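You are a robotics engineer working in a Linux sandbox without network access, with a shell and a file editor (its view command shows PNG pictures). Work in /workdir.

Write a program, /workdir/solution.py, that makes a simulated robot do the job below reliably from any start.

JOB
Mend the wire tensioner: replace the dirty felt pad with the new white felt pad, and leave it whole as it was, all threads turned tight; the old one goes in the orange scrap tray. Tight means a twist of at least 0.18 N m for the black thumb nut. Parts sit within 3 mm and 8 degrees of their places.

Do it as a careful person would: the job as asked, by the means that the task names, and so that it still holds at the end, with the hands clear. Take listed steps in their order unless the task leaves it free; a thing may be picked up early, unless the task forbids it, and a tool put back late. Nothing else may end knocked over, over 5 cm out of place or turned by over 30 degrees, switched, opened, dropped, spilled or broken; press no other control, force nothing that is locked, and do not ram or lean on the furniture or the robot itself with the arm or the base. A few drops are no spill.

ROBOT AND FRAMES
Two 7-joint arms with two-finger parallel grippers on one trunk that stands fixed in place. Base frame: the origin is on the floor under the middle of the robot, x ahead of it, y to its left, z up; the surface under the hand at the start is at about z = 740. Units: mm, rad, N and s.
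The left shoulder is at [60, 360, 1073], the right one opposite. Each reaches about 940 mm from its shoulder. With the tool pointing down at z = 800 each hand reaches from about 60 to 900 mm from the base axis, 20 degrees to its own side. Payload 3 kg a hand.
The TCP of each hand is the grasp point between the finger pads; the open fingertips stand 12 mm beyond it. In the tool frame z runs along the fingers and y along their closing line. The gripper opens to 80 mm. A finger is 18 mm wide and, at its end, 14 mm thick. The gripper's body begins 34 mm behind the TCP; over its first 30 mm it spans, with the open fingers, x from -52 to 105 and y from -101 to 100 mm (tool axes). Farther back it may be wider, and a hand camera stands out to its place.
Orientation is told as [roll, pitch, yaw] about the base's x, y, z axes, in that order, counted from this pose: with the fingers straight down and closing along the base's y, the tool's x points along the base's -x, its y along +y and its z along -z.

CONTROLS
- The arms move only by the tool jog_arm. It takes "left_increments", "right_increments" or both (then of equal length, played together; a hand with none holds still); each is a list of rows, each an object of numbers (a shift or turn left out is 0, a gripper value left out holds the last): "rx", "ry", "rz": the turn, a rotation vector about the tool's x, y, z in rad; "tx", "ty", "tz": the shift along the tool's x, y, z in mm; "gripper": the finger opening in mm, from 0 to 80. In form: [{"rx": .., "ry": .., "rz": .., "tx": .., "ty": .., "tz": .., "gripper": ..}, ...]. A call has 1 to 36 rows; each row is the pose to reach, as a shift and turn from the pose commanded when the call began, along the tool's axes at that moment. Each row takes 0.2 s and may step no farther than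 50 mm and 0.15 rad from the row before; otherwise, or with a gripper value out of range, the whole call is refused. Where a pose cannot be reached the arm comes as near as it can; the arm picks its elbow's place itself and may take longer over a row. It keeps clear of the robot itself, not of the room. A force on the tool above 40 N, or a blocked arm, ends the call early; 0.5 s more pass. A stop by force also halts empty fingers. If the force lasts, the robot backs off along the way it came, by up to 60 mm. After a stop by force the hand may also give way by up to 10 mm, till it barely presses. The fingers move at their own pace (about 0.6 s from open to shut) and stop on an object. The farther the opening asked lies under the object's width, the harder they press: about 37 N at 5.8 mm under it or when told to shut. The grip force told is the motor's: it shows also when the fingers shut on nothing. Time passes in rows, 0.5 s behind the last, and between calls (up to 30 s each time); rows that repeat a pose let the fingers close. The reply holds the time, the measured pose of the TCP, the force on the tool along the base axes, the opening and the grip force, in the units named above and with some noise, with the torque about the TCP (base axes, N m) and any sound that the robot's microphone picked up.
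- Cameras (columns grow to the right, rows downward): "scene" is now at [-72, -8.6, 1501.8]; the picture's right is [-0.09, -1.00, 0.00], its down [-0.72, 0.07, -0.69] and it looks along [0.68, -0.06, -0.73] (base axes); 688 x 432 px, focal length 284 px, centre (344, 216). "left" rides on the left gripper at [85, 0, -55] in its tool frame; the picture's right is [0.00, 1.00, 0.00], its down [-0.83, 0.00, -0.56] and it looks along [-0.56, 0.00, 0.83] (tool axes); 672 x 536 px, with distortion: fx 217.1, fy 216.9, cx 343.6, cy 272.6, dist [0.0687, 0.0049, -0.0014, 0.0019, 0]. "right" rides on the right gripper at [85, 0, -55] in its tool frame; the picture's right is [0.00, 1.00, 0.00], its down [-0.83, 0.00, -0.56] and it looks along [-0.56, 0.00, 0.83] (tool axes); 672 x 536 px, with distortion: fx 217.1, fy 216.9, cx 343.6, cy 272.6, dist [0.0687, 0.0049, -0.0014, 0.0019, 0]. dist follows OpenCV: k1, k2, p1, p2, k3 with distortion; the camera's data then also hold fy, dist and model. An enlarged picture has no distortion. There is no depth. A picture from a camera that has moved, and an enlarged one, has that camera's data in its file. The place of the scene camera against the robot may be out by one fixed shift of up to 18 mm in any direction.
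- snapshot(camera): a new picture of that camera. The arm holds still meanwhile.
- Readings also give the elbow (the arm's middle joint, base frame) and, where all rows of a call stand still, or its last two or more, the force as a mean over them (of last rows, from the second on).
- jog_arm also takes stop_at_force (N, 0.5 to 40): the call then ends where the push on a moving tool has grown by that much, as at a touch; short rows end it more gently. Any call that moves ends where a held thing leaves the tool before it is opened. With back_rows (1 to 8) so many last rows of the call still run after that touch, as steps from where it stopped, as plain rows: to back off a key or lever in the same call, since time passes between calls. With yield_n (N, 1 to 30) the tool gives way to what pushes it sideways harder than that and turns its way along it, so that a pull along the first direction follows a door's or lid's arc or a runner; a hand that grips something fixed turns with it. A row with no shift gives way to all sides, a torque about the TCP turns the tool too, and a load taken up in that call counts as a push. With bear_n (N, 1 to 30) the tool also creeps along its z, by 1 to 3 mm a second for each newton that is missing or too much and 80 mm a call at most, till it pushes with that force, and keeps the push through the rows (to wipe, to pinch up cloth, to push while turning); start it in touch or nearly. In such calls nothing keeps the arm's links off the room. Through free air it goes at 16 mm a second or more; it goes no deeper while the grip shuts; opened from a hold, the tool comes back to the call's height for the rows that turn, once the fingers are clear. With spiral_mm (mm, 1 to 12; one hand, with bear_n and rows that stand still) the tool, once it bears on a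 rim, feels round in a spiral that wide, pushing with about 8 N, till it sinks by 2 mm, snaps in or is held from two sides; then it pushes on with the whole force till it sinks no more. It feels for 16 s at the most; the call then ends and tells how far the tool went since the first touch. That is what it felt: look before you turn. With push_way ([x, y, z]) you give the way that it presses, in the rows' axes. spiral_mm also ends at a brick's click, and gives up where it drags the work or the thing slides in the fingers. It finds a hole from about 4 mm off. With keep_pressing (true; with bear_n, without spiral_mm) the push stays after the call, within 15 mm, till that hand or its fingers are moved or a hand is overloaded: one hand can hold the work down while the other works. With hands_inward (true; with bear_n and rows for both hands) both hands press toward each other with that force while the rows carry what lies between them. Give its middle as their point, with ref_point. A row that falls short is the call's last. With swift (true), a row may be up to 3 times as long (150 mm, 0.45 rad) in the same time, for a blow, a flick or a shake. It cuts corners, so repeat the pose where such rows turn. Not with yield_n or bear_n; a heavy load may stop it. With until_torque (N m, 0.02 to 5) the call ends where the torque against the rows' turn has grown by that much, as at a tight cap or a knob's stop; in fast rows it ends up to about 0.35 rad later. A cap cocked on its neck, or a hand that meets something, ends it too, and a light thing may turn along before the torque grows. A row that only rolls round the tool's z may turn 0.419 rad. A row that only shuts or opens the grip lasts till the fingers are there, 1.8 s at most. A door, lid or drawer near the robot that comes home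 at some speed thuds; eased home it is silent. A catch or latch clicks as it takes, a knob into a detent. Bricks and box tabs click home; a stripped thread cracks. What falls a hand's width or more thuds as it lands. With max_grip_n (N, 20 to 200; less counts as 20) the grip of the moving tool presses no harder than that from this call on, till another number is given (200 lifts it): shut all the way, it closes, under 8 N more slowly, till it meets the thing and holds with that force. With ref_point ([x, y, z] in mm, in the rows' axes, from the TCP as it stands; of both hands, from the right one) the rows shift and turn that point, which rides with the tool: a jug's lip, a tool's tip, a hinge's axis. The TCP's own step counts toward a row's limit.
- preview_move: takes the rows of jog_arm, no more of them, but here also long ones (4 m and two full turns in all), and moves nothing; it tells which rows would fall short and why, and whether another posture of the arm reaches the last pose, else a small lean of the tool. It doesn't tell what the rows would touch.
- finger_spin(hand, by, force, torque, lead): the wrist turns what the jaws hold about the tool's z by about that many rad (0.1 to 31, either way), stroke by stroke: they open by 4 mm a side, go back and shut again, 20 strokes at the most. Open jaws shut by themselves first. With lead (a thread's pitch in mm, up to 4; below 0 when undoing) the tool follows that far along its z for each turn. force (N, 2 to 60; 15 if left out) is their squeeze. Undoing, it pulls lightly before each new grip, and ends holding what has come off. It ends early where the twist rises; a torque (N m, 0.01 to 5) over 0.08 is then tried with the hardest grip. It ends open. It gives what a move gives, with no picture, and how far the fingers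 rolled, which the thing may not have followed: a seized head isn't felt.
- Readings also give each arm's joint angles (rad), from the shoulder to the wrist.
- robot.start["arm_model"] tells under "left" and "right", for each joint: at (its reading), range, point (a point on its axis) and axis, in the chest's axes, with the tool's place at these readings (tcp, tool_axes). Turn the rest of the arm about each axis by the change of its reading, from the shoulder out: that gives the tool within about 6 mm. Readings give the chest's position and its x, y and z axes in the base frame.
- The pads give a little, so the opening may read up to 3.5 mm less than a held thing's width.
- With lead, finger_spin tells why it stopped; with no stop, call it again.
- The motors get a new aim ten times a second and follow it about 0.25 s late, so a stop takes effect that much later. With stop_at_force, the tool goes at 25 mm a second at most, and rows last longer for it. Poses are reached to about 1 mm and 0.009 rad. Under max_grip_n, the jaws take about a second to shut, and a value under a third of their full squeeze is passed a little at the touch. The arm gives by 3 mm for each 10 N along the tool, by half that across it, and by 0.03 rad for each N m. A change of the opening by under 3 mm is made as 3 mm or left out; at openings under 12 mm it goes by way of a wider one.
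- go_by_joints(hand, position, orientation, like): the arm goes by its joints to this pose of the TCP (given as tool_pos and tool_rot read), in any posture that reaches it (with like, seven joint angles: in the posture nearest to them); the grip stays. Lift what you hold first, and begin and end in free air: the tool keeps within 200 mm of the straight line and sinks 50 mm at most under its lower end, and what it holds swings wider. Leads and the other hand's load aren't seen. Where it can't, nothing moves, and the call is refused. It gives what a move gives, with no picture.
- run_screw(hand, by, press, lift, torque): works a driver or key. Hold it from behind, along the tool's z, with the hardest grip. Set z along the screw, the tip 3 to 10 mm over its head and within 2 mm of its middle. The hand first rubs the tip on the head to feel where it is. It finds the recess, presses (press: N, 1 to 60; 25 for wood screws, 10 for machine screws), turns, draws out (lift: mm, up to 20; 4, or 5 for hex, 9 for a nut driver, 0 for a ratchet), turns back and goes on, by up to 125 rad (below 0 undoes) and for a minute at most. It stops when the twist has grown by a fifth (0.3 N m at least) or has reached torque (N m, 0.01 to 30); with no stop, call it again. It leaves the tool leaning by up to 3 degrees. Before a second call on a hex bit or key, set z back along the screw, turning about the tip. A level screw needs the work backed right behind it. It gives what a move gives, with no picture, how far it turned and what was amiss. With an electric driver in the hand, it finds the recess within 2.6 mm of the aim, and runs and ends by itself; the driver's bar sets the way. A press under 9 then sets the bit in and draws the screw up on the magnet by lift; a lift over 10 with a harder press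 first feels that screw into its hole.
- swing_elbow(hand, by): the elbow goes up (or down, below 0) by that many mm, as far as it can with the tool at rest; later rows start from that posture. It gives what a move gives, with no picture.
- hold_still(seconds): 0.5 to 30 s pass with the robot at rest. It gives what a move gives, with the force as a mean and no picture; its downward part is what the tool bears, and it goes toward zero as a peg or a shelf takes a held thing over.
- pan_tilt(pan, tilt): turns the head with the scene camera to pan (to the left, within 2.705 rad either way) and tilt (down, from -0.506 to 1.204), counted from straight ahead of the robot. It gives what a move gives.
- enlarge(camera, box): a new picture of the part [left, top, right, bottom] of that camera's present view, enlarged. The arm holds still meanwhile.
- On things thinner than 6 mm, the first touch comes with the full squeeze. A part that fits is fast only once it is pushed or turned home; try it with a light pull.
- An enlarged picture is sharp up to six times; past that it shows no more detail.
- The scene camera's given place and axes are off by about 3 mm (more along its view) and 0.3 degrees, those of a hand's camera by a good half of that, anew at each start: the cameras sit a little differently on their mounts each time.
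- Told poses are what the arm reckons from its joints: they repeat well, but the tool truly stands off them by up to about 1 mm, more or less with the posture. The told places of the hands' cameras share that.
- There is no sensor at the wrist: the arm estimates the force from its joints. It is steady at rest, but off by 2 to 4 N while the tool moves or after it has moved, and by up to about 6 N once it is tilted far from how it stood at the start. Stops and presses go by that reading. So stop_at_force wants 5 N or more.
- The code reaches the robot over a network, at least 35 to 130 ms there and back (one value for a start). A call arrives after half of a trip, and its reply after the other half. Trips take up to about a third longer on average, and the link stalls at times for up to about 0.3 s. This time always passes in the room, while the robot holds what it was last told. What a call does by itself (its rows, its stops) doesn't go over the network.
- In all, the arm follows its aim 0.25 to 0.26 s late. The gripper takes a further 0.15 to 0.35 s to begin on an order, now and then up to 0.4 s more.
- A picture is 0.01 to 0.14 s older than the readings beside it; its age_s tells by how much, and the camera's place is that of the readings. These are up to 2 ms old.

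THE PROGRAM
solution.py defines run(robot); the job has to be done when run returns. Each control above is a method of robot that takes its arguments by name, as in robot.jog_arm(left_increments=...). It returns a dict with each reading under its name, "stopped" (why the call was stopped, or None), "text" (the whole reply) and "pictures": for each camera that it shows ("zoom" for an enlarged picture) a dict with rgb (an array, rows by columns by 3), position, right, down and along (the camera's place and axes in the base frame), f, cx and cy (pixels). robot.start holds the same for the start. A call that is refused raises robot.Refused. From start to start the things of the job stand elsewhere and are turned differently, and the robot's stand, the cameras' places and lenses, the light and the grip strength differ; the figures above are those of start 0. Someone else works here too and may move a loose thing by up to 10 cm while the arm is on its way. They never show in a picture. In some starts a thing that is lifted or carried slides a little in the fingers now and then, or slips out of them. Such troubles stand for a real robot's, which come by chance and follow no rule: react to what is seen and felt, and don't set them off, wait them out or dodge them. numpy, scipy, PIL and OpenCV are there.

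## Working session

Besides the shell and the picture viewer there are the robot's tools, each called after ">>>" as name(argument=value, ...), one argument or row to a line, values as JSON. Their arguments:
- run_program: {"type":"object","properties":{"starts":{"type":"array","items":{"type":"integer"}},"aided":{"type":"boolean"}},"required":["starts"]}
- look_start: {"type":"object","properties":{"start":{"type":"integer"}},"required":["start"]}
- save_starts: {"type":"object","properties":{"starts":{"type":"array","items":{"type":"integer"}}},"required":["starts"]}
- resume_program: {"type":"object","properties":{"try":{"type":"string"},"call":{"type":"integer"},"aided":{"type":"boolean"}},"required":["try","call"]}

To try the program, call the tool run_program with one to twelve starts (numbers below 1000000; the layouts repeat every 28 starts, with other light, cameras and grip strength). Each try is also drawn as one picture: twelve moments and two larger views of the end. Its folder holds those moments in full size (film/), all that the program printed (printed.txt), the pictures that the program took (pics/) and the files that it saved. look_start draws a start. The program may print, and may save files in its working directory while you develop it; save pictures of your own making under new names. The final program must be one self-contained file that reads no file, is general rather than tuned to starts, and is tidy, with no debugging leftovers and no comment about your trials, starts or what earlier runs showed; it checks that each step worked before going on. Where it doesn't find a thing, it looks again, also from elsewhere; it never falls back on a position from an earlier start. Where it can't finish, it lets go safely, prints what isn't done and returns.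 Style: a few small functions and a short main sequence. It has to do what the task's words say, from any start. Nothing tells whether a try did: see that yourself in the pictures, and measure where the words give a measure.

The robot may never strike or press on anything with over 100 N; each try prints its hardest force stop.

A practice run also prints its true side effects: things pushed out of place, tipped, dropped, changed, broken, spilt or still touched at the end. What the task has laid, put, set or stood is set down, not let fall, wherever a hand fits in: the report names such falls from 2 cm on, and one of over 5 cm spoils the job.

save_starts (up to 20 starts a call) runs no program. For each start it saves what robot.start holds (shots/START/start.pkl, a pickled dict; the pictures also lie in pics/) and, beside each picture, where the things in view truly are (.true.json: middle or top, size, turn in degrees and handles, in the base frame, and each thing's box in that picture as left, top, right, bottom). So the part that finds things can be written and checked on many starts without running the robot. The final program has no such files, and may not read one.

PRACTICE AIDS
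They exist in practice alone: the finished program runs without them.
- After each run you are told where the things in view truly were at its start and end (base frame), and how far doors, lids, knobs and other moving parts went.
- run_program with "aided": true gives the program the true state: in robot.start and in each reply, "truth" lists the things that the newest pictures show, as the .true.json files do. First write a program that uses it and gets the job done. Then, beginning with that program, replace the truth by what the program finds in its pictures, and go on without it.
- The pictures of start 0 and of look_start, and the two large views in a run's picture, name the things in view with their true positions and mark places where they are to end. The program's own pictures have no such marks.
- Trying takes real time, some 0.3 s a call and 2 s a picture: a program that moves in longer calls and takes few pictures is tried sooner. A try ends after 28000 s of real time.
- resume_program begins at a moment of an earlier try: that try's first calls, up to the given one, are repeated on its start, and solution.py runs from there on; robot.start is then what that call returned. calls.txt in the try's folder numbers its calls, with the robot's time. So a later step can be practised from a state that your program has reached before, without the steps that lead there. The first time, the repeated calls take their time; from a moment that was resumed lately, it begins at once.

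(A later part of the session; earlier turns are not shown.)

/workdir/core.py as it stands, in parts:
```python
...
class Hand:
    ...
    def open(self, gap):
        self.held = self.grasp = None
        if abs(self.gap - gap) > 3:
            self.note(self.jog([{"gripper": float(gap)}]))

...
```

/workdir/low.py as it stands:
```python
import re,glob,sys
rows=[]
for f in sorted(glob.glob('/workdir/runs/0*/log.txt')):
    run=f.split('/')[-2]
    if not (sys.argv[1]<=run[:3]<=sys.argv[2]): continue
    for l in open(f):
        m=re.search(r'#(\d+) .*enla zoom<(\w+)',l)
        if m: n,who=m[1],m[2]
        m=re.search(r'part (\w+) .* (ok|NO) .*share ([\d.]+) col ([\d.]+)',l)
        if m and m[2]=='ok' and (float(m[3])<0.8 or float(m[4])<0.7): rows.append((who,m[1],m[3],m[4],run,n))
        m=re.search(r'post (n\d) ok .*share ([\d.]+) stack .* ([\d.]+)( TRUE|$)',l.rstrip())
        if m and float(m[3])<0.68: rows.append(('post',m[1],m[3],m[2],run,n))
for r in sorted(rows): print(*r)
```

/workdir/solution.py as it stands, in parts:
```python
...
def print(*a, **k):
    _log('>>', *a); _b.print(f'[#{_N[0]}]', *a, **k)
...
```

>>> run_program(
  starts=[28,30,31,32,33,35,36,37,38,39,40,41],
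  aided=true,
)

```text
start 28: the program ran to its end; ended at 687 s after 217 calls; force stops 0; side effects: none; picture: runs/030_start28/film.png
truly, at the start (base frame, mm): tensioner plate middle [633.0, 72.0, 777.0], turned -41.0 degrees; pink wear disc middle [603.0, 98.0, 770.0], turned -41.0 degrees; white felt pad middle [641.0, 258.0, 750.0], turned -100.0 degrees; brass pressure disc middle [603.0, 98.0, 787.0], turned -41.0 degrees; red spring bush middle [603.0, 98.0, 799.0], turned -41.0 degrees; large wire pulley middle [665.0, 66.0, 774.0], turned -41.0 degrees; small wire pulley middle [676.0, 10.0, 774.0], turned -41.0 degrees; black thumb nut middle [603.0, 98.0, 813.0], turned -41.0 degrees; blue axle cap middle [665.0, 66.0, 788.0], turned -41.0 degrees; blue axle cap middle [676.0, 10.0, 788.0], turned -41.0 degrees; dirty felt pad middle [603.0, 98.0, 778.0], turned -41.0 degrees; orange scrap tray top [646.0, -287.0, 744.0], turned -71.0 degrees; orange scrap tray middle [646.0, -287.0, 751.0], turned -71.0 degrees; spares board middle [641.0, 258.0, 743.0], turned -100.0 degrees
truly, at the end (base frame, mm): tensioner plate middle [633.0, 72.0, 777.0], turned -41.0 degrees; pink wear disc middle [603.0, 98.0, 770.0], turned -41.0 degrees; white felt pad middle [603.0, 98.0, 778.0], turned -100.0 degrees; brass pressure disc middle [603.0, 98.0, 787.0], turned -41.0 degrees; red spring bush middle [603.0, 98.0, 799.0], turned -35.0 degrees; large wire pulley middle [665.0, 66.0, 774.0], turned -41.0 degrees; small wire pulley middle [676.0, 10.0, 774.0], turned -41.0 degrees; black thumb nut middle [603.0, 98.0, 813.0], turned -66.0 degrees; blue axle cap middle [665.0, 66.0, 788.0], turned -41.0 degrees; blue axle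 cap middle [676.0, 10.0, 788.0], turned -41.0 degrees; dirty felt pad middle [648.0, -287.0, 748.0], turned -40.0 degrees; orange scrap tray top [646.0, -287.0, 744.0], turned -71.0 degrees; spares board middle [641.0, 258.0, 743.0], turned -100.0 degrees; orange scrap tray middle [646.0, -287.0, 751.0], turned -71.0 degrees
[#217] The tensioner is mended.

start 30: the program ran to its end; ended at 723 s after 226 calls; force stops 0; side effects: none; picture: runs/030_start30/film.png
truly, at the start (base frame, mm): tensioner plate middle [649.0, -36.0, 777.0], turned -58.0 degrees; pink wear disc middle [628.0, -2.0, 770.0], turned -58.0 degrees; white felt pad middle [645.0, 227.0, 750.0], turned -89.0 degrees; brass pressure disc middle [628.0, -2.0, 787.0], turned -58.0 degrees; red spring bush middle [628.0, -2.0, 799.0], turned -58.0 degrees; large wire pulley middle [677.0, -51.0, 774.0], turned -58.0 degrees; small wire pulley middle [672.0, -107.0, 774.0], turned -58.0 degrees; black thumb nut middle [628.0, -2.0, 813.0], turned -58.0 degrees; blue axle cap middle [677.0, -51.0, 788.0], turned -58.0 degrees; blue axle cap middle [672.0, -107.0, 788.0], turned -58.0 degrees; dirty felt pad middle [628.0, -2.0, 778.0], turned -58.0 degrees; orange scrap tray top [662.0, -254.0, 744.0], turned -119.0 degrees; orange scrap tray middle [662.0, -254.0, 751.0], turned -119.0 degrees; spares board middle [645.0, 227.0, 743.0], turned -89.0 degrees
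truly, at the end (base frame, mm): tensioner plate middle [649.0, -35.0, 777.0], turned -58.0 degrees; pink wear disc middle [628.0, -1.0, 770.0], turned -58.0 degrees; white felt pad middle [628.0, -2.0, 778.0], turned -103.0 degrees; brass pressure disc middle [628.0, -1.0, 787.0], turned -59.0 degrees; red spring bush middle [628.0, -1.0, 799.0], turned -59.0 degrees; large wire pulley middle [677.0, -51.0, 774.0], turned -58.0 degrees; small wire pulley middle [672.0, -107.0, 774.0], turned -58.0 degrees; black thumb nut middle [628.0, -1.0, 813.0], turned -81.0 degrees; blue axle cap middle [677.0, -51.0, 788.0], turned -58.0 degrees; blue axle cap middle [672.0, -107.0, 788.0], turned -58.0 degrees; dirty felt pad middle [665.0, -255.0, 748.0], turned -42.0 degrees; orange scrap tray top [662.0, -253.0, 744.0], turned -119.0 degrees; spares board middle [645.0, 227.0, 743.0], turned -89.0 degrees; orange scrap tray middle [662.0, -253.0, 751.0], turned -119.0 degrees
[#226] The tensioner is mended.

start 31: the program ran to its end; ended at 719 s after 226 calls; force stops 0; side effects: none; picture: runs/030_start31/film.png
truly, at the start (base frame, mm): tensioner plate middle [722.0, 14.0, 777.0], turned -97.0 degrees; pink wear disc middle [727.0, 54.0, 770.0], turned -97.0 degrees; white felt pad middle [667.0, 297.0, 750.0], turned -91.0 degrees; brass pressure disc middle [727.0, 54.0, 787.0], turned -97.0 degrees; red spring bush middle [727.0, 54.0, 799.0], turned -97.0 degrees; large wire pulley middle [734.0, -15.0, 774.0], turned -97.0 degrees; small wire pulley middle [695.0, -56.0, 774.0], turned -97.0 degrees; black thumb nut middle [727.0, 54.0, 813.0], turned -97.0 degrees; blue axle cap middle [734.0, -15.0, 788.0], turned -97.0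 degrees; blue axle cap middle [695.0, -56.0, 788.0], turned -97.0 degrees; dirty felt pad middle [727.0, 54.0, 778.0], turned -97.0 degrees; orange scrap tray top [649.0, -232.0, 744.0], turned -78.0 degrees; orange scrap tray middle [649.0, -232.0, 751.0], turned -78.0 degrees; spares board middle [667.0, 297.0, 743.0], turned -91.0 degrees
truly, at the end (base frame, mm): tensioner plate middle [721.0, 15.0, 777.0], turned -97.0 degrees; pink wear disc middle [726.0, 54.0, 770.0], turned -98.0 degrees; white felt pad middle [725.0, 54.0, 778.0], turned -47.0 degrees; brass pressure disc middle [725.0, 54.0, 787.0], turned -98.0 degrees; red spring bush middle [725.0, 54.0, 799.0], turned -98.0 degrees; large wire pulley middle [733.0, -15.0, 774.0], turned -97.0 degrees; small wire pulley middle [694.0, -56.0, 774.0], turned -97.0 degrees; black thumb nut middle [725.0, 54.0, 813.0], turned -143.0 degrees; blue axle cap middle [733.0, -15.0, 788.0], turned -97.0 degrees; blue axle cap middle [694.0, -56.0, 788.0], turned -97.0 degrees; dirty felt pad middle [650.0, -234.0, 748.0], turned -143.0 degrees; orange scrap tray top [650.0, -232.0, 744.0], turned -78.0 degrees; spares board middle [667.0, 297.0, 743.0], turned -91.0 degrees; orange scrap tray middle [650.0, -232.0, 751.0], turned -78.0 degrees
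[#226] The tensioner is mended.

start 32: the program ran to its end; ended at 708 s after 224 calls; force stops 0; side effects: none; picture: runs/030_start32/film.png
truly, at the start (base frame, mm): tensioner plate middle [450.0, -21.0, 777.0], turned -92.0 degrees; pink wear disc middle [452.0, 19.0, 770.0], turned -92.0 degrees; white felt pad middle [619.0, 252.0, 750.0], turned -98.0 degrees; brass pressure disc middle [452.0, 19.0, 787.0], turned -92.0 degrees; red spring bush middle [452.0, 19.0, 799.0], turned -92.0 degrees; large wire pulley middle [465.0, -50.0, 774.0], turned -92.0 degrees; small wire pulley middle [429.0, -94.0, 774.0], turned -92.0 degrees; black thumb nut middle [452.0, 19.0, 813.0], turned -92.0 degrees; blue axle cap middle [465.0, -50.0, 788.0], turned -92.0 degrees; blue axle cap middle [429.0, -94.0, 788.0], turned -92.0 degrees; dirty felt pad middle [452.0, 19.0, 778.0], turned -92.0 degrees; orange scrap tray top [612.0, -250.0, 744.0], turned -109.0 degrees; spares board middle [619.0, 252.0, 743.0], turned -98.0 degrees; orange scrap tray middle [612.0, -250.0, 751.0], turned -109.0 degrees; tensioner leaflet middle [869.0, -10.0, 873.0], turned -93.0 degrees
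truly, at the end (base frame, mm): tensioner plate middle [449.0, -20.0, 777.0], turned -91.0 degrees; pink wear disc middle [451.0, 20.0, 770.0], turned -91.0 degrees; white felt pad middle [450.0, 19.0, 778.0], turned -151.0 degrees; brass pressure disc middle [450.0, 20.0, 787.0], turned -92.0 degrees; red spring bush middle [451.0, 20.0, 799.0], turned -91.0 degrees; large wire pulley middle [464.0, -49.0, 774.0], turned -91.0 degrees; small wire pulley middle [429.0, -93.0, 774.0], turned -91.0 degrees; black thumb nut middle [450.0, 20.0, 813.0], turned -122.0 degrees; blue axle cap middle [464.0, -49.0, 788.0], turned -91.0 degrees; blue axle cap middle [429.0, -93.0, 788.0], turned -91.0 degrees; dirty felt pad middle [617.0, -251.0, 748.0], turned -146.0 degrees; orange scrap tray top [613.0, -250.0, 744.0], turned -109.0 degrees; spares board middle [619.0, 252.0, 743.0], turned -98.0 degrees; orange scrap tray middle [613.0, -250.0, 751.0], turned -109.0 degrees; blue work t-shirt middle [868.0, -391.0, 786.0], its own corners (two of the hem, then the upper outer ends) [[967.0, -434.0, 742.0], [935.0, -416.0, 741.0], [965.0, -352.0, 770.0], [965.0, -366.0, 744.0]], the middle of its top edge [810.0, -369.0, 818.0], 12% lying open
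[#224] The tensioner is mended.

start 33: the program ran to its end; ended at 724 s after 249 calls; force stops 0; side effects: none; picture: runs/030_start33/film.png
truly, at the start (base frame, mm): tensioner plate middle [684.0, 51.0, 777.0], turned -51.0 degrees; pink wear disc middle [659.0, 82.0, 770.0], turned -51.0 degrees; white felt pad middle [722.0, 286.0, 750.0], turned -89.0 degrees; brass pressure disc middle [659.0, 82.0, 787.0], turned -51.0 degrees; red spring bush middle [659.0, 82.0, 799.0], turned -51.0 degrees; large wire pulley middle [714.0, 39.0, 774.0], turned -51.0 degrees; small wire pulley middle [716.0, -17.0, 774.0], turned -51.0 degrees; black thumb nut middle [659.0, 82.0, 813.0], turned -51.0 degrees; blue axle cap middle [714.0, 39.0, 788.0], turned -51.0 degrees; blue axle cap middle [716.0, -17.0, 788.0], turned -51.0 degrees; dirty felt pad middle [659.0, 82.0, 778.0], turned -51.0 degrees; orange scrap tray top [720.0, -235.0, 744.0], turned -76.0 degrees; spares board middle [722.0, 286.0, 743.0], turned -89.0 degrees; orange scrap tray middle [720.0, -235.0, 751.0], turned -76.0 degrees
truly, at the end (base frame, mm): tensioner plate middle [684.0, 51.0, 777.0], turned -51.0 degrees; pink wear disc middle [659.0, 82.0, 770.0], turned -51.0 degrees; white felt pad middle [659.0, 82.0, 778.0], turned -97.0 degrees; brass pressure disc middle [659.0, 82.0, 787.0], turned -51.0 degrees; red spring bush middle [659.0, 82.0, 799.0], turned -53.0 degrees; large wire pulley middle [714.0, 39.0, 774.0], turned -51.0 degrees; small wire pulley middle [716.0, -17.0, 774.0], turned -51.0 degrees; black thumb nut middle [659.0, 82.0, 813.0], turned -84.0 degrees; blue axle cap middle [714.0, 39.0, 788.0], turned -51.0 degrees; blue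 axle cap middle [716.0, -17.0, 788.0], turned -51.0 degrees; dirty felt pad middle [720.0, -235.0, 748.0], turned -42.0 degrees; orange scrap tray top [720.0, -235.0, 744.0], turned -76.0 degrees; spares board middle [722.0, 286.0, 743.0], turned -89.0 degrees; orange scrap tray middle [720.0, -235.0, 751.0], turned -76.0 degrees
[#249] The tensioner is mended.

start 35: the program ran to its end; ended at 695 s after 217 calls; force stops 0; side effects: none; picture: runs/030_start35/film.png
truly, at the start (base frame, mm): tensioner plate middle [592.0, -60.0, 777.0], turned -84.0 degrees; pink wear disc middle [588.0, -20.0, 770.0], turned -84.0 degrees; white felt pad middle [712.0, 243.0, 750.0], turned -87.0 degrees; brass pressure disc middle [588.0, -20.0, 787.0], turned -84.0 degrees; red spring bush middle [588.0, -20.0, 799.0], turned -84.0 degrees; large wire pulley middle [611.0, -86.0, 774.0], turned -84.0 degrees; small wire pulley middle [582.0, -134.0, 774.0], turned -84.0 degrees; black thumb nut middle [588.0, -20.0, 813.0], turned -84.0 degrees; blue axle cap middle [611.0, -86.0, 788.0], turned -84.0 degrees; blue axle cap middle [582.0, -134.0, 788.0], turned -84.0 degrees; dirty felt pad middle [588.0, -20.0, 778.0], turned -84.0 degrees; orange scrap tray top [698.0, -255.0, 744.0], turned -81.0 degrees; spares board middle [712.0, 243.0, 743.0], turned -87.0 degrees; orange scrap tray middle [698.0, -255.0, 751.0], turned -81.0 degrees; tensioner leaflet middle [961.0, -8.0, 873.0], turned -89.0 degrees
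truly, at the end (base frame, mm): tensioner plate middle [592.0, -59.0, 777.0], turned -84.0 degrees; pink wear disc middle [587.0, -20.0, 770.0], turned -83.0 degrees; white felt pad middle [587.0, -20.0, 778.0], turned -131.0 degrees; brass pressure disc middle [587.0, -20.0, 787.0], turned -83.0 degrees; red spring bush middle [588.0, -19.0, 799.0], turned -83.0 degrees; large wire pulley middle [610.0, -85.0, 774.0], turned -84.0 degrees; small wire pulley middle [582.0, -134.0, 774.0], turned -84.0 degrees; black thumb nut middle [587.0, -19.0, 813.0], turned -115.0 degrees; blue axle cap middle [611.0, -85.0, 788.0], turned -84.0 degrees; blue axle cap middle [582.0, -134.0, 788.0], turned -84.0 degrees; dirty felt pad middle [701.0, -257.0, 748.0], turned -37.0 degrees; orange scrap tray top [698.0, -255.0, 744.0], turned -81.0 degrees; spares board middle [712.0, 243.0, 743.0], turned -87.0 degrees; orange scrap tray middle [698.0, -255.0, 751.0], turned -81.0 degrees
[#217] The tensioner is mended.

start 36: the program ran to its end; ended at 701 s after 232 calls; force stops 0; side effects: none; picture: runs/030_start36/film.png
truly, at the start (base frame, mm): tensioner plate middle [576.0, -122.0, 777.0], turned -52.0 degrees; pink wear disc middle [552.0, -91.0, 770.0], turned -52.0 degrees; white felt pad middle [625.0, 178.0, 750.0], turned -83.0 degrees; brass pressure disc middle [552.0, -91.0, 787.0], turned -52.0 degrees; red spring bush middle [552.0, -91.0, 799.0], turned -52.0 degrees; large wire pulley middle [606.0, -135.0, 774.0], turned -52.0 degrees; small wire pulley middle [607.0, -191.0, 774.0], turned -52.0 degrees; black thumb nut middle [552.0, -91.0, 813.0], turned -52.0 degrees; blue axle cap middle [606.0, -135.0, 788.0],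 turned -52.0 degrees; blue axle cap middle [607.0, -191.0, 788.0], turned -52.0 degrees; dirty felt pad middle [552.0, -91.0, 778.0], turned -52.0 degrees; orange scrap tray top [595.0, -341.0, 744.0], turned -84.0 degrees; orange scrap tray middle [595.0, -341.0, 751.0], turned -84.0 degrees; spares board middle [625.0, 178.0, 743.0], turned -83.0 degrees; blue work t-shirt middle [868.0, -441.0, 786.0], its own corners (two of the hem, then the upper outer ends) [[967.0, -484.0, 742.0], [935.0, -466.0, 741.0], [965.0, -402.0, 770.0], [965.0, -416.0, 744.0]], the middle of its top edge [810.0, -419.0, 818.0], 12% lying open
truly, at the end (base frame, mm): tensioner plate middle [576.0, -122.0, 777.0], turned -52.0 degrees; pink wear disc middle [552.0, -91.0, 770.0], turned -52.0 degrees; white felt pad middle [552.0, -91.0, 778.0], turned -89.0 degrees; brass pressure disc middle [552.0, -91.0, 787.0], turned -47.0 degrees; red spring bush middle [552.0, -91.0, 799.0], turned -52.0 degrees; large wire pulley middle [606.0, -135.0, 774.0], turned -52.0 degrees; small wire pulley middle [606.0, -191.0, 774.0], turned -52.0 degrees; black thumb nut middle [552.0, -91.0, 813.0], turned -102.0 degrees; blue axle cap middle [606.0, -135.0, 788.0], turned -52.0 degrees; blue axle cap middle [607.0, -191.0, 788.0], turned -52.0 degrees; dirty felt pad middle [595.0, -341.0, 748.0], turned -44.0 degrees; orange scrap tray top [595.0, -341.0, 744.0], turned -84.0 degrees; orange scrap tray middle [595.0, -341.0, 751.0], turned -84.0 degrees; spares board middle [625.0, 178.0, 743.0], turned -83.0 degrees; blue work t-shirt middle [868.0, -441.0, 786.0], its own corners (two of the hem, then the upper outer ends) [[967.0, -484.0, 742.0], [935.0, -466.0, 741.0], [965.0, -402.0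, 770.0], [965.0, -416.0, 744.0]], the middle of its top edge [810.0, -419.0, 818.0], 12% lying open
[#70] Setback: the brass pressure disc is not in the left hand
[#232] The tensioner is mended.

start 37: the program ran to its end; ended at 746 s after 252 calls; force stops 0; side effects: none; picture: runs/030_start37/film.png
truly, at the start (base frame, mm): tensioner plate middle [425.0, -86.0, 777.0], turned -137.0 degrees; pink wear disc middle [454.0, -59.0, 770.0], turned -137.0 degrees; white felt pad middle [659.0, 254.0, 750.0], turned -99.0 degrees; brass pressure disc middle [454.0, -59.0, 787.0], turned -137.0 degrees; red spring bush middle [454.0, -59.0, 799.0], turned -137.0 degrees; large wire pulley middle [415.0, -117.0, 774.0], turned -137.0 degrees; small wire pulley middle [359.0, -122.0, 774.0], turned -137.0 degrees; black thumb nut middle [454.0, -59.0, 813.0], turned -137.0 degrees; blue axle cap middle [415.0, -117.0, 788.0], turned -137.0 degrees; blue axle cap middle [359.0, -122.0, 788.0], turned -137.0 degrees; dirty felt pad middle [454.0, -59.0, 778.0], turned -137.0 degrees; orange scrap tray top [684.0, -259.0, 744.0], turned -94.0 degrees; orange scrap tray middle [684.0, -259.0, 751.0], turned -94.0 degrees; spares board middle [659.0, 254.0, 743.0], turned -99.0 degrees; tensioner leaflet middle [902.0, -30.0, 873.0], turned -92.0 degrees
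truly, at the end (base frame, mm): tensioner plate middle [425.0, -84.0, 777.0], turned -136.0 degrees; pink wear disc middle [453.0, -56.0, 770.0], turned -137.0 degrees; white felt pad middle [454.0, -57.0, 778.0], turned -92.0 degrees; brass pressure disc middle [453.0, -57.0, 787.0], turned -137.0 degrees; red spring bush middle [454.0, -57.0, 799.0], turned 25.0 degrees; large wire pulley middle [415.0, -115.0, 774.0], turned -136.0 degrees; small wire pulley middle [359.0, -122.0, 774.0], turned -136.0 degrees; black thumb nut middle [453.0, -56.0, 813.0], turned -170.0 degrees; blue axle cap middle [415.0, -115.0, 788.0], turned -136.0 degrees; blue axle cap middle [359.0, -122.0, 788.0], turned -136.0 degrees; dirty felt pad middle [687.0, -259.0, 748.0], turned -147.0 degrees; orange scrap tray top [684.0, -259.0, 744.0], turned -94.0 degrees; spares board middle [659.0, 254.0, 743.0], turned -99.0 degrees; orange scrap tray middle [684.0, -259.0, 751.0], turned -94.0 degrees
[#48] Setback: the red spring bush is not in the left hand
[#101] Setback: the brass pressure disc is not in the left hand
[#252] The tensioner is mended.

start 38: the program ran to its end; ended at 712 s after 231 calls; force stops 0; side effects: none; picture: runs/030_start38/film.png
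truly, at the start (base frame, mm): tensioner plate middle [542.0, 3.0, 777.0], turned -126.0 degrees; pink wear disc middle [565.0, 35.0, 770.0], turned -126.0 degrees; white felt pad middle [597.0, 203.0, 750.0], turned -101.0 degrees; brass pressure disc middle [565.0, 35.0, 787.0], turned -126.0 degrees; red spring bush middle [565.0, 35.0, 799.0], turned -126.0 degrees; large wire pulley middle [538.0, -30.0, 774.0], turned -126.0 degrees; small wire pulley middle [485.0, -46.0, 774.0], turned -126.0 degrees; black thumb nut middle [565.0, 35.0, 813.0], turned -126.0 degrees; blue axle cap middle [538.0, -30.0, 788.0], turned -126.0 degrees; blue axle cap middle [485.0, -46.0, 788.0], turned -126.0 degrees; dirty felt pad middle [565.0, 35.0, 778.0], turned -126.0 degrees; orange scrap tray top [641.0, -290.0, 744.0], turned -79.0 degrees; orange scrap tray middle [641.0, -290.0, 751.0], turned -79.0 degrees; spares board middle [597.0, 203.0, 743.0], turned -101.0 degrees; tensioner leaflet middle [877.0, -75.0, 873.0], turned -89.0 degrees
truly, at the end (base frame, mm): tensioner plate middle [541.0, 4.0, 777.0], turned -125.0 degrees; pink wear disc middle [564.0, 36.0, 770.0], turned -125.0 degrees; white felt pad middle [564.0, 37.0, 778.0], turned -86.0 degrees; brass pressure disc middle [564.0, 36.0, 787.0], turned -125.0 degrees; red spring bush middle [564.0, 36.0, 799.0], turned -127.0 degrees; large wire pulley middle [538.0, -28.0, 774.0], turned -125.0 degrees; small wire pulley middle [485.0, -46.0, 774.0], turned -125.0 degrees; black thumb nut middle [564.0, 37.0, 813.0], turned -166.0 degrees; blue axle cap middle [538.0, -28.0, 788.0], turned -125.0 degrees; blue axle cap middle [484.0, -46.0, 788.0], turned -125.0 degrees; dirty felt pad middle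 [642.0, -293.0, 748.0], turned -141.0 degrees; orange scrap tray top [641.0, -290.0, 744.0], turned -79.0 degrees; spares board middle [597.0, 203.0, 743.0], turned -101.0 degrees; orange scrap tray middle [641.0, -290.0, 751.0], turned -79.0 degrees; blue work t-shirt middle [869.0, -441.0, 786.0], its own corners (two of the hem, then the upper outer ends) [[967.0, -484.0, 742.0], [935.0, -466.0, 741.0], [966.0, -401.0, 770.0], [965.0, -416.0, 744.0]], the middle of its top edge [810.0, -419.0, 818.0], 12% lying open
[#231] The tensioner is mended.

start 39: the program ran to its end; ended at 713 s after 219 calls; force stops 0; side effects: none; picture: runs/030_start39/film.png
truly, at the start (base frame, mm): tensioner plate middle [633.0, -121.0, 777.0], turned -75.0 degrees; pink wear disc middle [623.0, -83.0, 770.0], turned -75.0 degrees; white felt pad middle [728.0, 149.0, 750.0], turned -92.0 degrees; brass pressure disc middle [623.0, -83.0, 787.0], turned -75.0 degrees; red spring bush middle [623.0, -83.0, 799.0], turned -75.0 degrees; large wire pulley middle [656.0, -144.0, 774.0], turned -75.0 degrees; small wire pulley middle [634.0, -197.0, 774.0], turned -75.0 degrees; black thumb nut middle [623.0, -83.0, 813.0], turned -75.0 degrees; blue axle cap middle [656.0, -144.0, 788.0], turned -75.0 degrees; blue axle cap middle [634.0, -197.0, 788.0], turned -75.0 degrees; dirty felt pad middle [623.0, -83.0, 778.0], turned -75.0 degrees; orange scrap tray top [692.0, -391.0, 744.0], turned -82.0 degrees; orange scrap tray middle [692.0, -391.0, 751.0], turned -82.0 degrees; spares board middle [728.0, 149.0, 743.0], turned -92.0 degrees
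truly, at the end (base frame, mm): tensioner plate middle [633.0, -121.0, 777.0], turned -75.0 degrees; pink wear disc middle [623.0, -82.0, 770.0], turned -75.0 degrees; white felt pad middle [623.0, -83.0, 778.0], turned -122.0 degrees; brass pressure disc middle [623.0, -82.0, 787.0], turned -75.0 degrees; red spring bush middle [623.0, -82.0, 799.0], turned -75.0 degrees; large wire pulley middle [655.0, -144.0, 774.0], turned -75.0 degrees; small wire pulley middle [634.0, -196.0, 774.0], turned -75.0 degrees; black thumb nut middle [623.0, -82.0, 813.0], turned -109.0 degrees; blue axle cap middle [655.0, -144.0, 788.0], turned -75.0 degrees; blue axle cap middle [634.0, -196.0, 788.0], turned -75.0 degrees; dirty felt pad middle [693.0, -390.0, 748.0], turned -45.0 degrees; orange scrap tray top [692.0, -391.0, 744.0], turned -82.0 degrees; orange scrap tray middle [692.0, -391.0, 751.0], turned -82.0 degrees; spares board middle [728.0, 149.0, 743.0], turned -92.0 degrees
[#219] The tensioner is mended.

start 40: the program ran to its end; ended at 700 s after 224 calls; force stops 0; side effects: none; picture: runs/030_start40/film.png
truly, at the start (base frame, mm): tensioner plate middle [409.0, -165.0, 777.0], turned -121.0 degrees; pink wear disc middle [430.0, -131.0, 770.0], turned -121.0 degrees; white felt pad middle [590.0, 173.0, 750.0], turned -92.0 degrees; brass pressure disc middle [430.0, -131.0, 787.0], turned -121.0 degrees; red spring bush middle [430.0, -131.0, 799.0], turned -121.0 degrees; large wire pulley middle [409.0, -198.0, 774.0], turned -121.0 degrees; small wire pulley middle [356.0, -219.0, 774.0], turned -121.0 degrees; black thumb nut middle [430.0, -131.0, 813.0], turned -121.0 degrees; blue axle cap middle [409.0, -198.0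, 788.0], turned -121.0 degrees; blue axle cap middle [356.0, -219.0, 788.0], turned -121.0 degrees; dirty felt pad middle [430.0, -131.0, 778.0], turned -121.0 degrees; orange scrap tray top [601.0, -324.0, 744.0], turned -81.0 degrees; orange scrap tray middle [601.0, -324.0, 751.0], turned -81.0 degrees; tensioner leaflet middle [863.0, -31.0, 873.0], turned -94.0 degrees; spares board middle [590.0, 173.0, 743.0], turned -92.0 degrees; blue work t-shirt middle [869.0, -441.0, 786.0], its own corners (two of the hem, then the upper outer ends) [[967.0, -484.0, 742.0], [935.0, -466.0, 741.0], [966.0, -401.0, 770.0], [965.0, -416.0, 744.0]], the middle of its top edge [810.0, -419.0, 818.0], 12% lying open
truly, at the end (base frame, mm): tensioner plate middle [409.0, -164.0, 777.0], turned -120.0 degrees; pink wear disc middle [430.0, -130.0, 770.0], turned -121.0 degrees; white felt pad middle [429.0, -130.0, 778.0], turned -70.0 degrees; brass pressure disc middle [429.0, -130.0, 787.0], turned -121.0 degrees; red spring bush middle [429.0, -130.0, 799.0], turned -121.0 degrees; large wire pulley middle [409.0, -196.0, 774.0], turned -120.0 degrees; small wire pulley middle [357.0, -218.0, 774.0], turned -120.0 degrees; black thumb nut middle [429.0, -130.0, 813.0], turned 140.0 degrees; blue axle cap middle [409.0, -196.0, 788.0], turned -120.0 degrees; blue axle cap middle [357.0, -218.0, 788.0], turned -120.0 degrees; dirty felt pad middle [603.0, -324.0, 748.0], turned -146.0 degrees; orange scrap tray top [602.0, -324.0, 744.0], turned -81.0 degrees; orange scrap tray middle [602.0, -324.0, 751.0], turned -81.0 degrees; spares board middle [590.0, 173.0, 743.0], turned -92.0 degrees; blue work t-shirt middle [869.0, -441.0, 786.0], its own corners (two of the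 hem, then the upper outer ends) [[967.0, -484.0, 742.0], [935.0, -466.0, 741.0], [966.0, -401.0, 770.0], [965.0, -416.0, 744.0]], the middle of its top edge [810.0, -419.0, 818.0], 12% lying open
[#224] The tensioner is mended.

start 41: the program ran to its end; ended at 701 s after 223 calls; force stops 0; side effects: none; picture: runs/030_start41/film.png
truly, at the start (base frame, mm): tensioner plate middle [712.0, -120.0, 777.0], turned -47.0 degrees; pink wear disc middle [685.0, -91.0, 770.0], turned -47.0 degrees; white felt pad middle [730.0, 184.0, 750.0], turned -76.0 degrees; brass pressure disc middle [685.0, -91.0, 787.0], turned -47.0 degrees; red spring bush middle [685.0, -91.0, 799.0], turned -47.0 degrees; large wire pulley middle [743.0, -130.0, 774.0], turned -47.0 degrees; small wire pulley middle [749.0, -186.0, 774.0], turned -47.0 degrees; black thumb nut middle [685.0, -91.0, 813.0], turned -47.0 degrees; blue axle cap middle [743.0, -130.0, 788.0], turned -47.0 degrees; blue axle cap middle [749.0, -186.0, 788.0], turned -47.0 degrees; dirty felt pad middle [685.0, -91.0, 778.0], turned -47.0 degrees; orange scrap tray top [686.0, -306.0, 744.0], turned -89.0 degrees; orange scrap tray middle [686.0, -306.0, 751.0], turned -89.0 degrees; spares board middle [730.0, 184.0, 743.0], turned -76.0 degrees
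truly, at the end (base frame, mm): tensioner plate middle [712.0, -120.0, 777.0], turned -47.0 degrees; pink wear disc middle [685.0, -90.0, 770.0], turned -46.0 degrees; white felt pad middle [685.0, -91.0, 778.0], turned -87.0 degrees; brass pressure disc middle [686.0, -90.0, 787.0], turned -46.0 degrees; red spring bush middle [685.0, -90.0, 799.0], turned -46.0 degrees; large wire pulley middle [743.0, -129.0, 774.0], turned -47.0 degrees; small wire pulley middle [749.0, -185.0, 774.0], turned -47.0 degrees; black thumb nut middle [685.0, -91.0, 813.0], turned -76.0 degrees; blue axle cap middle [743.0, -129.0, 788.0], turned -47.0 degrees; blue axle cap middle [749.0, -185.0, 788.0], turned -47.0 degrees; dirty felt pad middle [690.0, -307.0, 748.0], turned -37.0 degrees; orange scrap tray top [686.0, -306.0, 744.0], turned -89.0 degrees; orange scrap tray middle [686.0, -306.0, 751.0], turned -89.0 degrees; spares board middle [730.0, 184.0, 743.0], turned -76.0 degrees
[#223] The tensioner is mended.
```

```bash
cd /workdir; python3 low.py 030 030; for s in 33 36 37; do echo == $s; grep -E ">>|srch| NO " runs/030_start$s/log.txt | cut -c1-210; done; grep -h -i -E "thud|click|crack|sound" runs/030*/log.txt | sed -E 's/E\[[^]]*\]//' | cut -c1-260
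```

```text
measure_grasp white 0.78 0.98 030_start40 130
post n1 0.63 0.70 030_start38 132
post n1 0.63 0.89 030_start37 162
post n1 0.64 0.76 030_start41 131
post n1 0.67 0.78 030_start33 158
post n3 0.67 0.93 030_start28 172
post n4 0.66 0.95 030_start32 199
post n4 0.67 1.00 030_start38 207
take_hold black 0.79 1.00 030_start40 192
== 33
     srch white felt pad ok mid [722.9 284.7 749. ] axis [-0.03  0.    1.  ] tilt 1.7 share 0.99 [0.99, 0.99, 0.99, 0.5, 0.99, 0.51] TRUE [722.0, 286.0, 750.0] tilt 0 z[746.0, 755.0]
     part white felt pad NO [724.76 286.28 744.78] d[1.74 1.59 0.1 ] tilt 0.0 share 0.05 col 0.08 TRUE [758.0, 267.0, 750.0] tilt 0 z[746.0, 755.0]
     srch white felt pad NO mid [713.8 292.6 808.1] axis [0.66 0.01 0.75] tilt 41.2 share 0.19 [0.05, 0.16, 0.19, 0.08, 0.04, 0.06] TRUE [758.0, 267.0, 750.0] tilt 0 z[746.0, 755.0]
     srch white felt pad NO mid [530.3 110.6 743.7] axis [ 0.44  0.9  -0.03] tilt 91.9 share 0.41 [0.32, 0.33, 0.33, 0.41, 0.25, 0.38] TRUE [758.0, 267.0, 750.0] tilt 0 z[746.0, 755.0]
     srch white felt pad NO mid [738.7 -56.1 749.6] axis [0.51 0.86 0.04] tilt 87.4 share 0.26 [0.24, 0.24, 0.23, 0.26, 0.22, 0.16] TRUE [758.0, 267.0, 750.0] tilt 0 z[746.0, 755.0]
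     srch white felt pad NO mid [715.5 -27.5 771.5] axis [0.13 0.08 0.99] tilt 8.5 share 0.33 [0.33, 0.21, 0.21, 0.32, 0.16, 0.24] TRUE [758.0, 267.0, 750.0] tilt 0 z[746.0, 755.0]
     srch white felt pad ok mid [758.3 264.9 749.3] axis [-0.02 -0.01  1.  ] tilt 1.2 share 0.97 [0.96, 0.96, 0.96, 0.45, 0.97, 0.52] TRUE [758.0, 267.0, 750.0] tilt 0 z[746.0, 755.0]
>> The tensioner is mended.
== 36
>> Setback: the brass pressure disc is not in the left hand
     part brass pressure disc NO [398.32 -77.94 740.  ] d[ 0.02 -0.04  0.  ] tilt 0.0 share 0.00 col 0.00 TRUE [366.0, -4.0, 744.0] tilt 0 z[740.0, 749.0]
     part brass pressure disc NO [552.12 -90.39 782.55] d[ 0.03  0.33 -0.  ] tilt 0.0 share 0.09 col 0.12 TRUE [366.0, -4.0, 744.0] tilt 0 z[740.0, 749.0]
     srch brass pressure disc ok mid [367.3  -3.8 742.4] axis [-0.19 -0.32  0.93] tilt 21.8 share 0.83 [0.73, 0.83, 0.53, 0.72, 0.72, 0.45] TRUE [366.0, -4.0, 744.0] tilt 0 z[740.0, 749.0]
     srch brass pressure disc ok mid [366.6  -3.9 744.2] axis [0. 0. 1.] tilt 0.2 share 0.94 [0.94, 0.94, 0.7, 0.62, 0.94, 0.67] TRUE [366.0, -4.0, 744.0] tilt 0 z[740.0, 749.0]
     srch white felt pad ok mid [626.1 178.  750.6] axis [-0.02  0.    1.  ] tilt 1.2 share 0.99 [0.99, 0.99, 0.99, 0.99, 0.51, 0.56] TRUE [625.0, 178.0, 750.0] tilt 0 z[746.0, 755.0]
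     part white felt pad NO [550.7  -91.33 835.89] d[-0.25  0.01 -0.41] tilt 0.9 share 0.52 col 0.96 TRUE [550.0, -91.0, 841.0] tilt 0 z[836.0, 845.0]
>> The tensioner is mended.
== 37
>> Setback: the red spring bush is not in the left hand
     part red spring bush NO [424.4   70.2  740.58] d[ 7.1  -9.5   0.58] tilt 0.0 share 0.06 col 0.83 TRUE [436.0, 67.0, 750.0] tilt 90 z[738.0, 762.0]
     part red spring bush NO [454.29 -58.91 791.66] d[ 0.03 -0.21  0.  ] tilt 0.0 share 0.07 col 0.00 TRUE [436.0, 67.0, 750.0] tilt 90 z[738.0, 762.0]
     srch red spring bush ok mid [435.8  66.8 749. ] axis [-0.98 -0.2   0.01] tilt 89.6 share 0.89 [0.33, 0.89, 0.87, 0.42, 0.87, 0.41] TRUE [436.0, 67.0, 750.0] tilt 90 z[738.0, 762.0]
     srch red spring bush ok mid [436.2  67.1 748.7] axis [-0.98 -0.2   0.01] tilt 89.2 share 0.94 [0.33, 0.94, 0.94, 0.94, 0.42, 0.33] TRUE [436.0, 67.0, 750.0] tilt 90 z[738.0, 762.0]
>> Setback: the brass pressure disc is not in the left hand
     srch white felt pad ok mid [659.5 254.1 748.6] axis [-0.03  0.01  1.  ] tilt 1.9 share 0.99 [0.99, 0.99, 0.99, 0.52, 0.98, 0.57] TRUE [659.0, 254.0, 750.0] tilt 0 z[746.0, 755.0]
>> The tensioner is mended.
```

```bash
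cd /workdir; grep -B7 -A8 "part white felt pad NO" runs/030_start36/log.txt | sed -E 's/E\[[^]]*\]//' | cut -c1-200; n=$(grep -B1 "part white felt pad NO" runs/030_start36/log.txt | head -1 | sed -E 's/ *#([0-9]+).*/\1/'); python3 show.py -n 030_start36 $n; cp pics/m.png pics/m0.png; python3 show.py 030_start36 $n; python3 -c "
import cv2,numpy as np
cv2.imwrite('pics/m.png',np.hstack([cv2.imread('pics/m0.png'),cv2.imread('pics/m.png')]))"
```

```text
  #140 383.2 enla zoom<take_hold<fetch<put_on l [625.6, 178.0, 760.2] y0.0 gap 54.3 g0.1    
     part white felt pad ok [625.59 178.24 746.2 ] d[ 0.3   0.11 -0.01] tilt 0.0 share 0.80 col 1.00 TRUE [625.0, 178.0, 750.0] tilt 0 z[746.0, 755.0]
  #141 385.2 jog_ grip<take_hold<fetch<put_on l [624.8, 177.8, 760.3] y0.0 gap 31.7 g18.2  {'max_grip_n': 20}  
  #142 387.2 jog_ go<rise<fetch<put_on l [625.4, 178.5, 850.3] y0.0 gap 30.8 g18.5    
  #143 389.5 jog_ go<travel<view_post<locate_post l [550.2, -91.2, 850.4] y-0.134 gap 30.8 g18.9    
  #144 389.5 enla zoom<view_post<locate_post<slide_on l [550.2, -91.2, 850.4] y-0.134 gap 30.8 g18.9    
  #145 389.5 enla zoom<measure_grasp<view_post<locate_post l [550.2, -91.2, 850.4] y-0.134 gap 30.8 g18.9    
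     part white felt pad NO [550.7  -91.33 835.89] d[-0.25  0.01 -0.41] tilt 0.9 share 0.52 col 0.96 TRUE [550.0, -91.0, 841.0] tilt 0 z[836.0, 845.0]
     part white felt pad ok [549.86 -91.02 836.08] d[-1.09  0.32 -0.22] tilt 0.4 share 0.90 col 0.96 TRUE [550.0, -91.0, 841.0] tilt 0 z[836.0, 845.0]
     post n1 ok [552.32 -90.72 739.88] d[1.22 0.07 0.01] share 0.77 stack [0.04 0.06 0.  ] 0.88 TRUE [552.0, -91.0, 770.0] tilt 0 z[766.0, 774.0]
  #146 390.8 jog_ go<align<slide_on<put_on l [552.6, -90.5, 832.1] y-0.133 gap 30.8 g18.3    
  #147 391.8 jog_ go<align<slide_on<put_on l [552.2, -91.0, 832.2] y-0.134 gap 30.8 g18.5    
  #148 392.8 jog_ go<align<slide_on<put_on l [552.7, -91.0, 832.4] y-0.132 gap 30.8 g17.7    
  #149 395.2 jog_ lower<slide_on<put_on l [553.1, -91.0, 827.8] y-0.135 gap 30.8 g18.6  {'stop_at_force': 5.0} STOP  10 (left hand): the force on the tool changed by as much as was asked 
  #150 396.7 jog_ lower<slide_on<put_on l [552.7, -91.1, 827.4] y-0.134 gap 30.8 g18.0  {'stop_at_force': 5.0} STOP  5 (left hand): the force on the tool changed by as much as was asked; 
  #151 401.8 jog_ slide_on<put_on l [552.1, -90.9, 787.8] y-0.134 gap 30.8 g17.9  {'bear_n': 8, 'spiral_mm': 3} STOP  3 (left hand): it sank and bears again, or is held from two sides;  ['the left too
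```

View /workdir/pics/m.png

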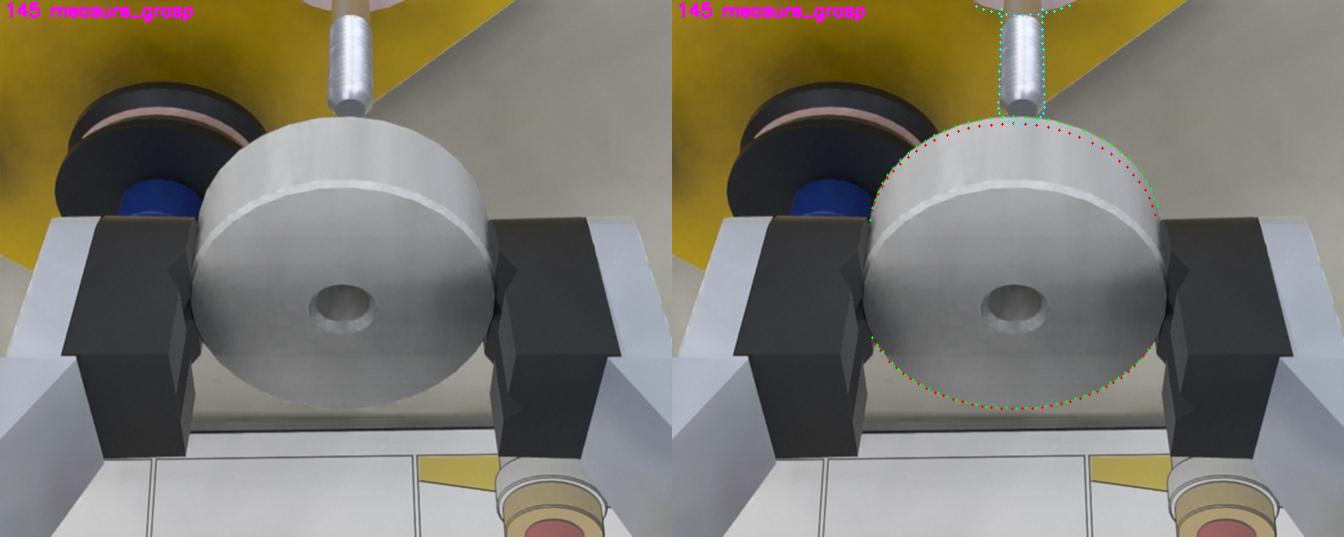

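```bash
cd /workdir; python3 - <<'E'
import ast,collections,re
src=open('core.py').read(); t=ast.parse(src)
defs=[n.name for n in ast.walk(t) if isinstance(n,(ast.FunctionDef,ast.ClassDef))]+[x.id for n in t.body if isinstance(n,ast.Assign) for tg in n.targets for x in ast.walk(tg) if isinstance(x,ast.Name)]
print('unused:',[d for d in set(defs) if len(re.findall(r'\b'+d+r'\b',src))<2])
print('long:',[i+1 for i,l in enumerate(src.split('\n')) if len(l)>120])
print('longest functions:',sorted(((n.end_lineno-n.lineno+1,n.name) for n in ast.walk(t) if isinstance(n,ast.FunctionDef)),reverse=True)[:6])
E
grep -n -i -E "truth|\bopen\(['\"]|pickle|debug|TODO|trial" core.py; grep -n "#" core.py | grep -v -- "-----" | cut -c1-150; cp core.py solution.py; python3 -c "import solution"; wc -l solution.py; md5sum solution.py
```

```text
unused: []
long: []
longest functions: [(32, 'fit_edges'), (25, 'outline'), (23, 'stand_up'), (22, 'search_part'), (21, 'measure_post'), (20, 'move')]
13:# A round part: `hub` is the height of a narrow collar under its rim, `seat` its level over the bench when fitted.
30:# Along and across the plate from the post: its middle, and (x, y, radius, height) of what stands on it.
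35:# Ranges of log(red / green), log(blue / green) and log(green), each against the bench's colour.
55:# Edges of a finger's black pad in the tool frame, with y counted from its gripping face.
60:# Where each hand waits, clear of the work; a left hand nearer to its shoulder would swing the elbow to the wall.
62:# Places to look from: ahead, towards the hand's own side, and over the bench.
384:    # The outline doesn't tell the two ends apart: the hub is where it is seen to stand out, else underneath.
407:    # The farther from the guess, the more of the outline has to show.
410:    # The discs have play on the post, so its own outline has the last word.
1066 solution.py
6fbdf621d5c1816d05e4fdbd14942451  solution.py
```

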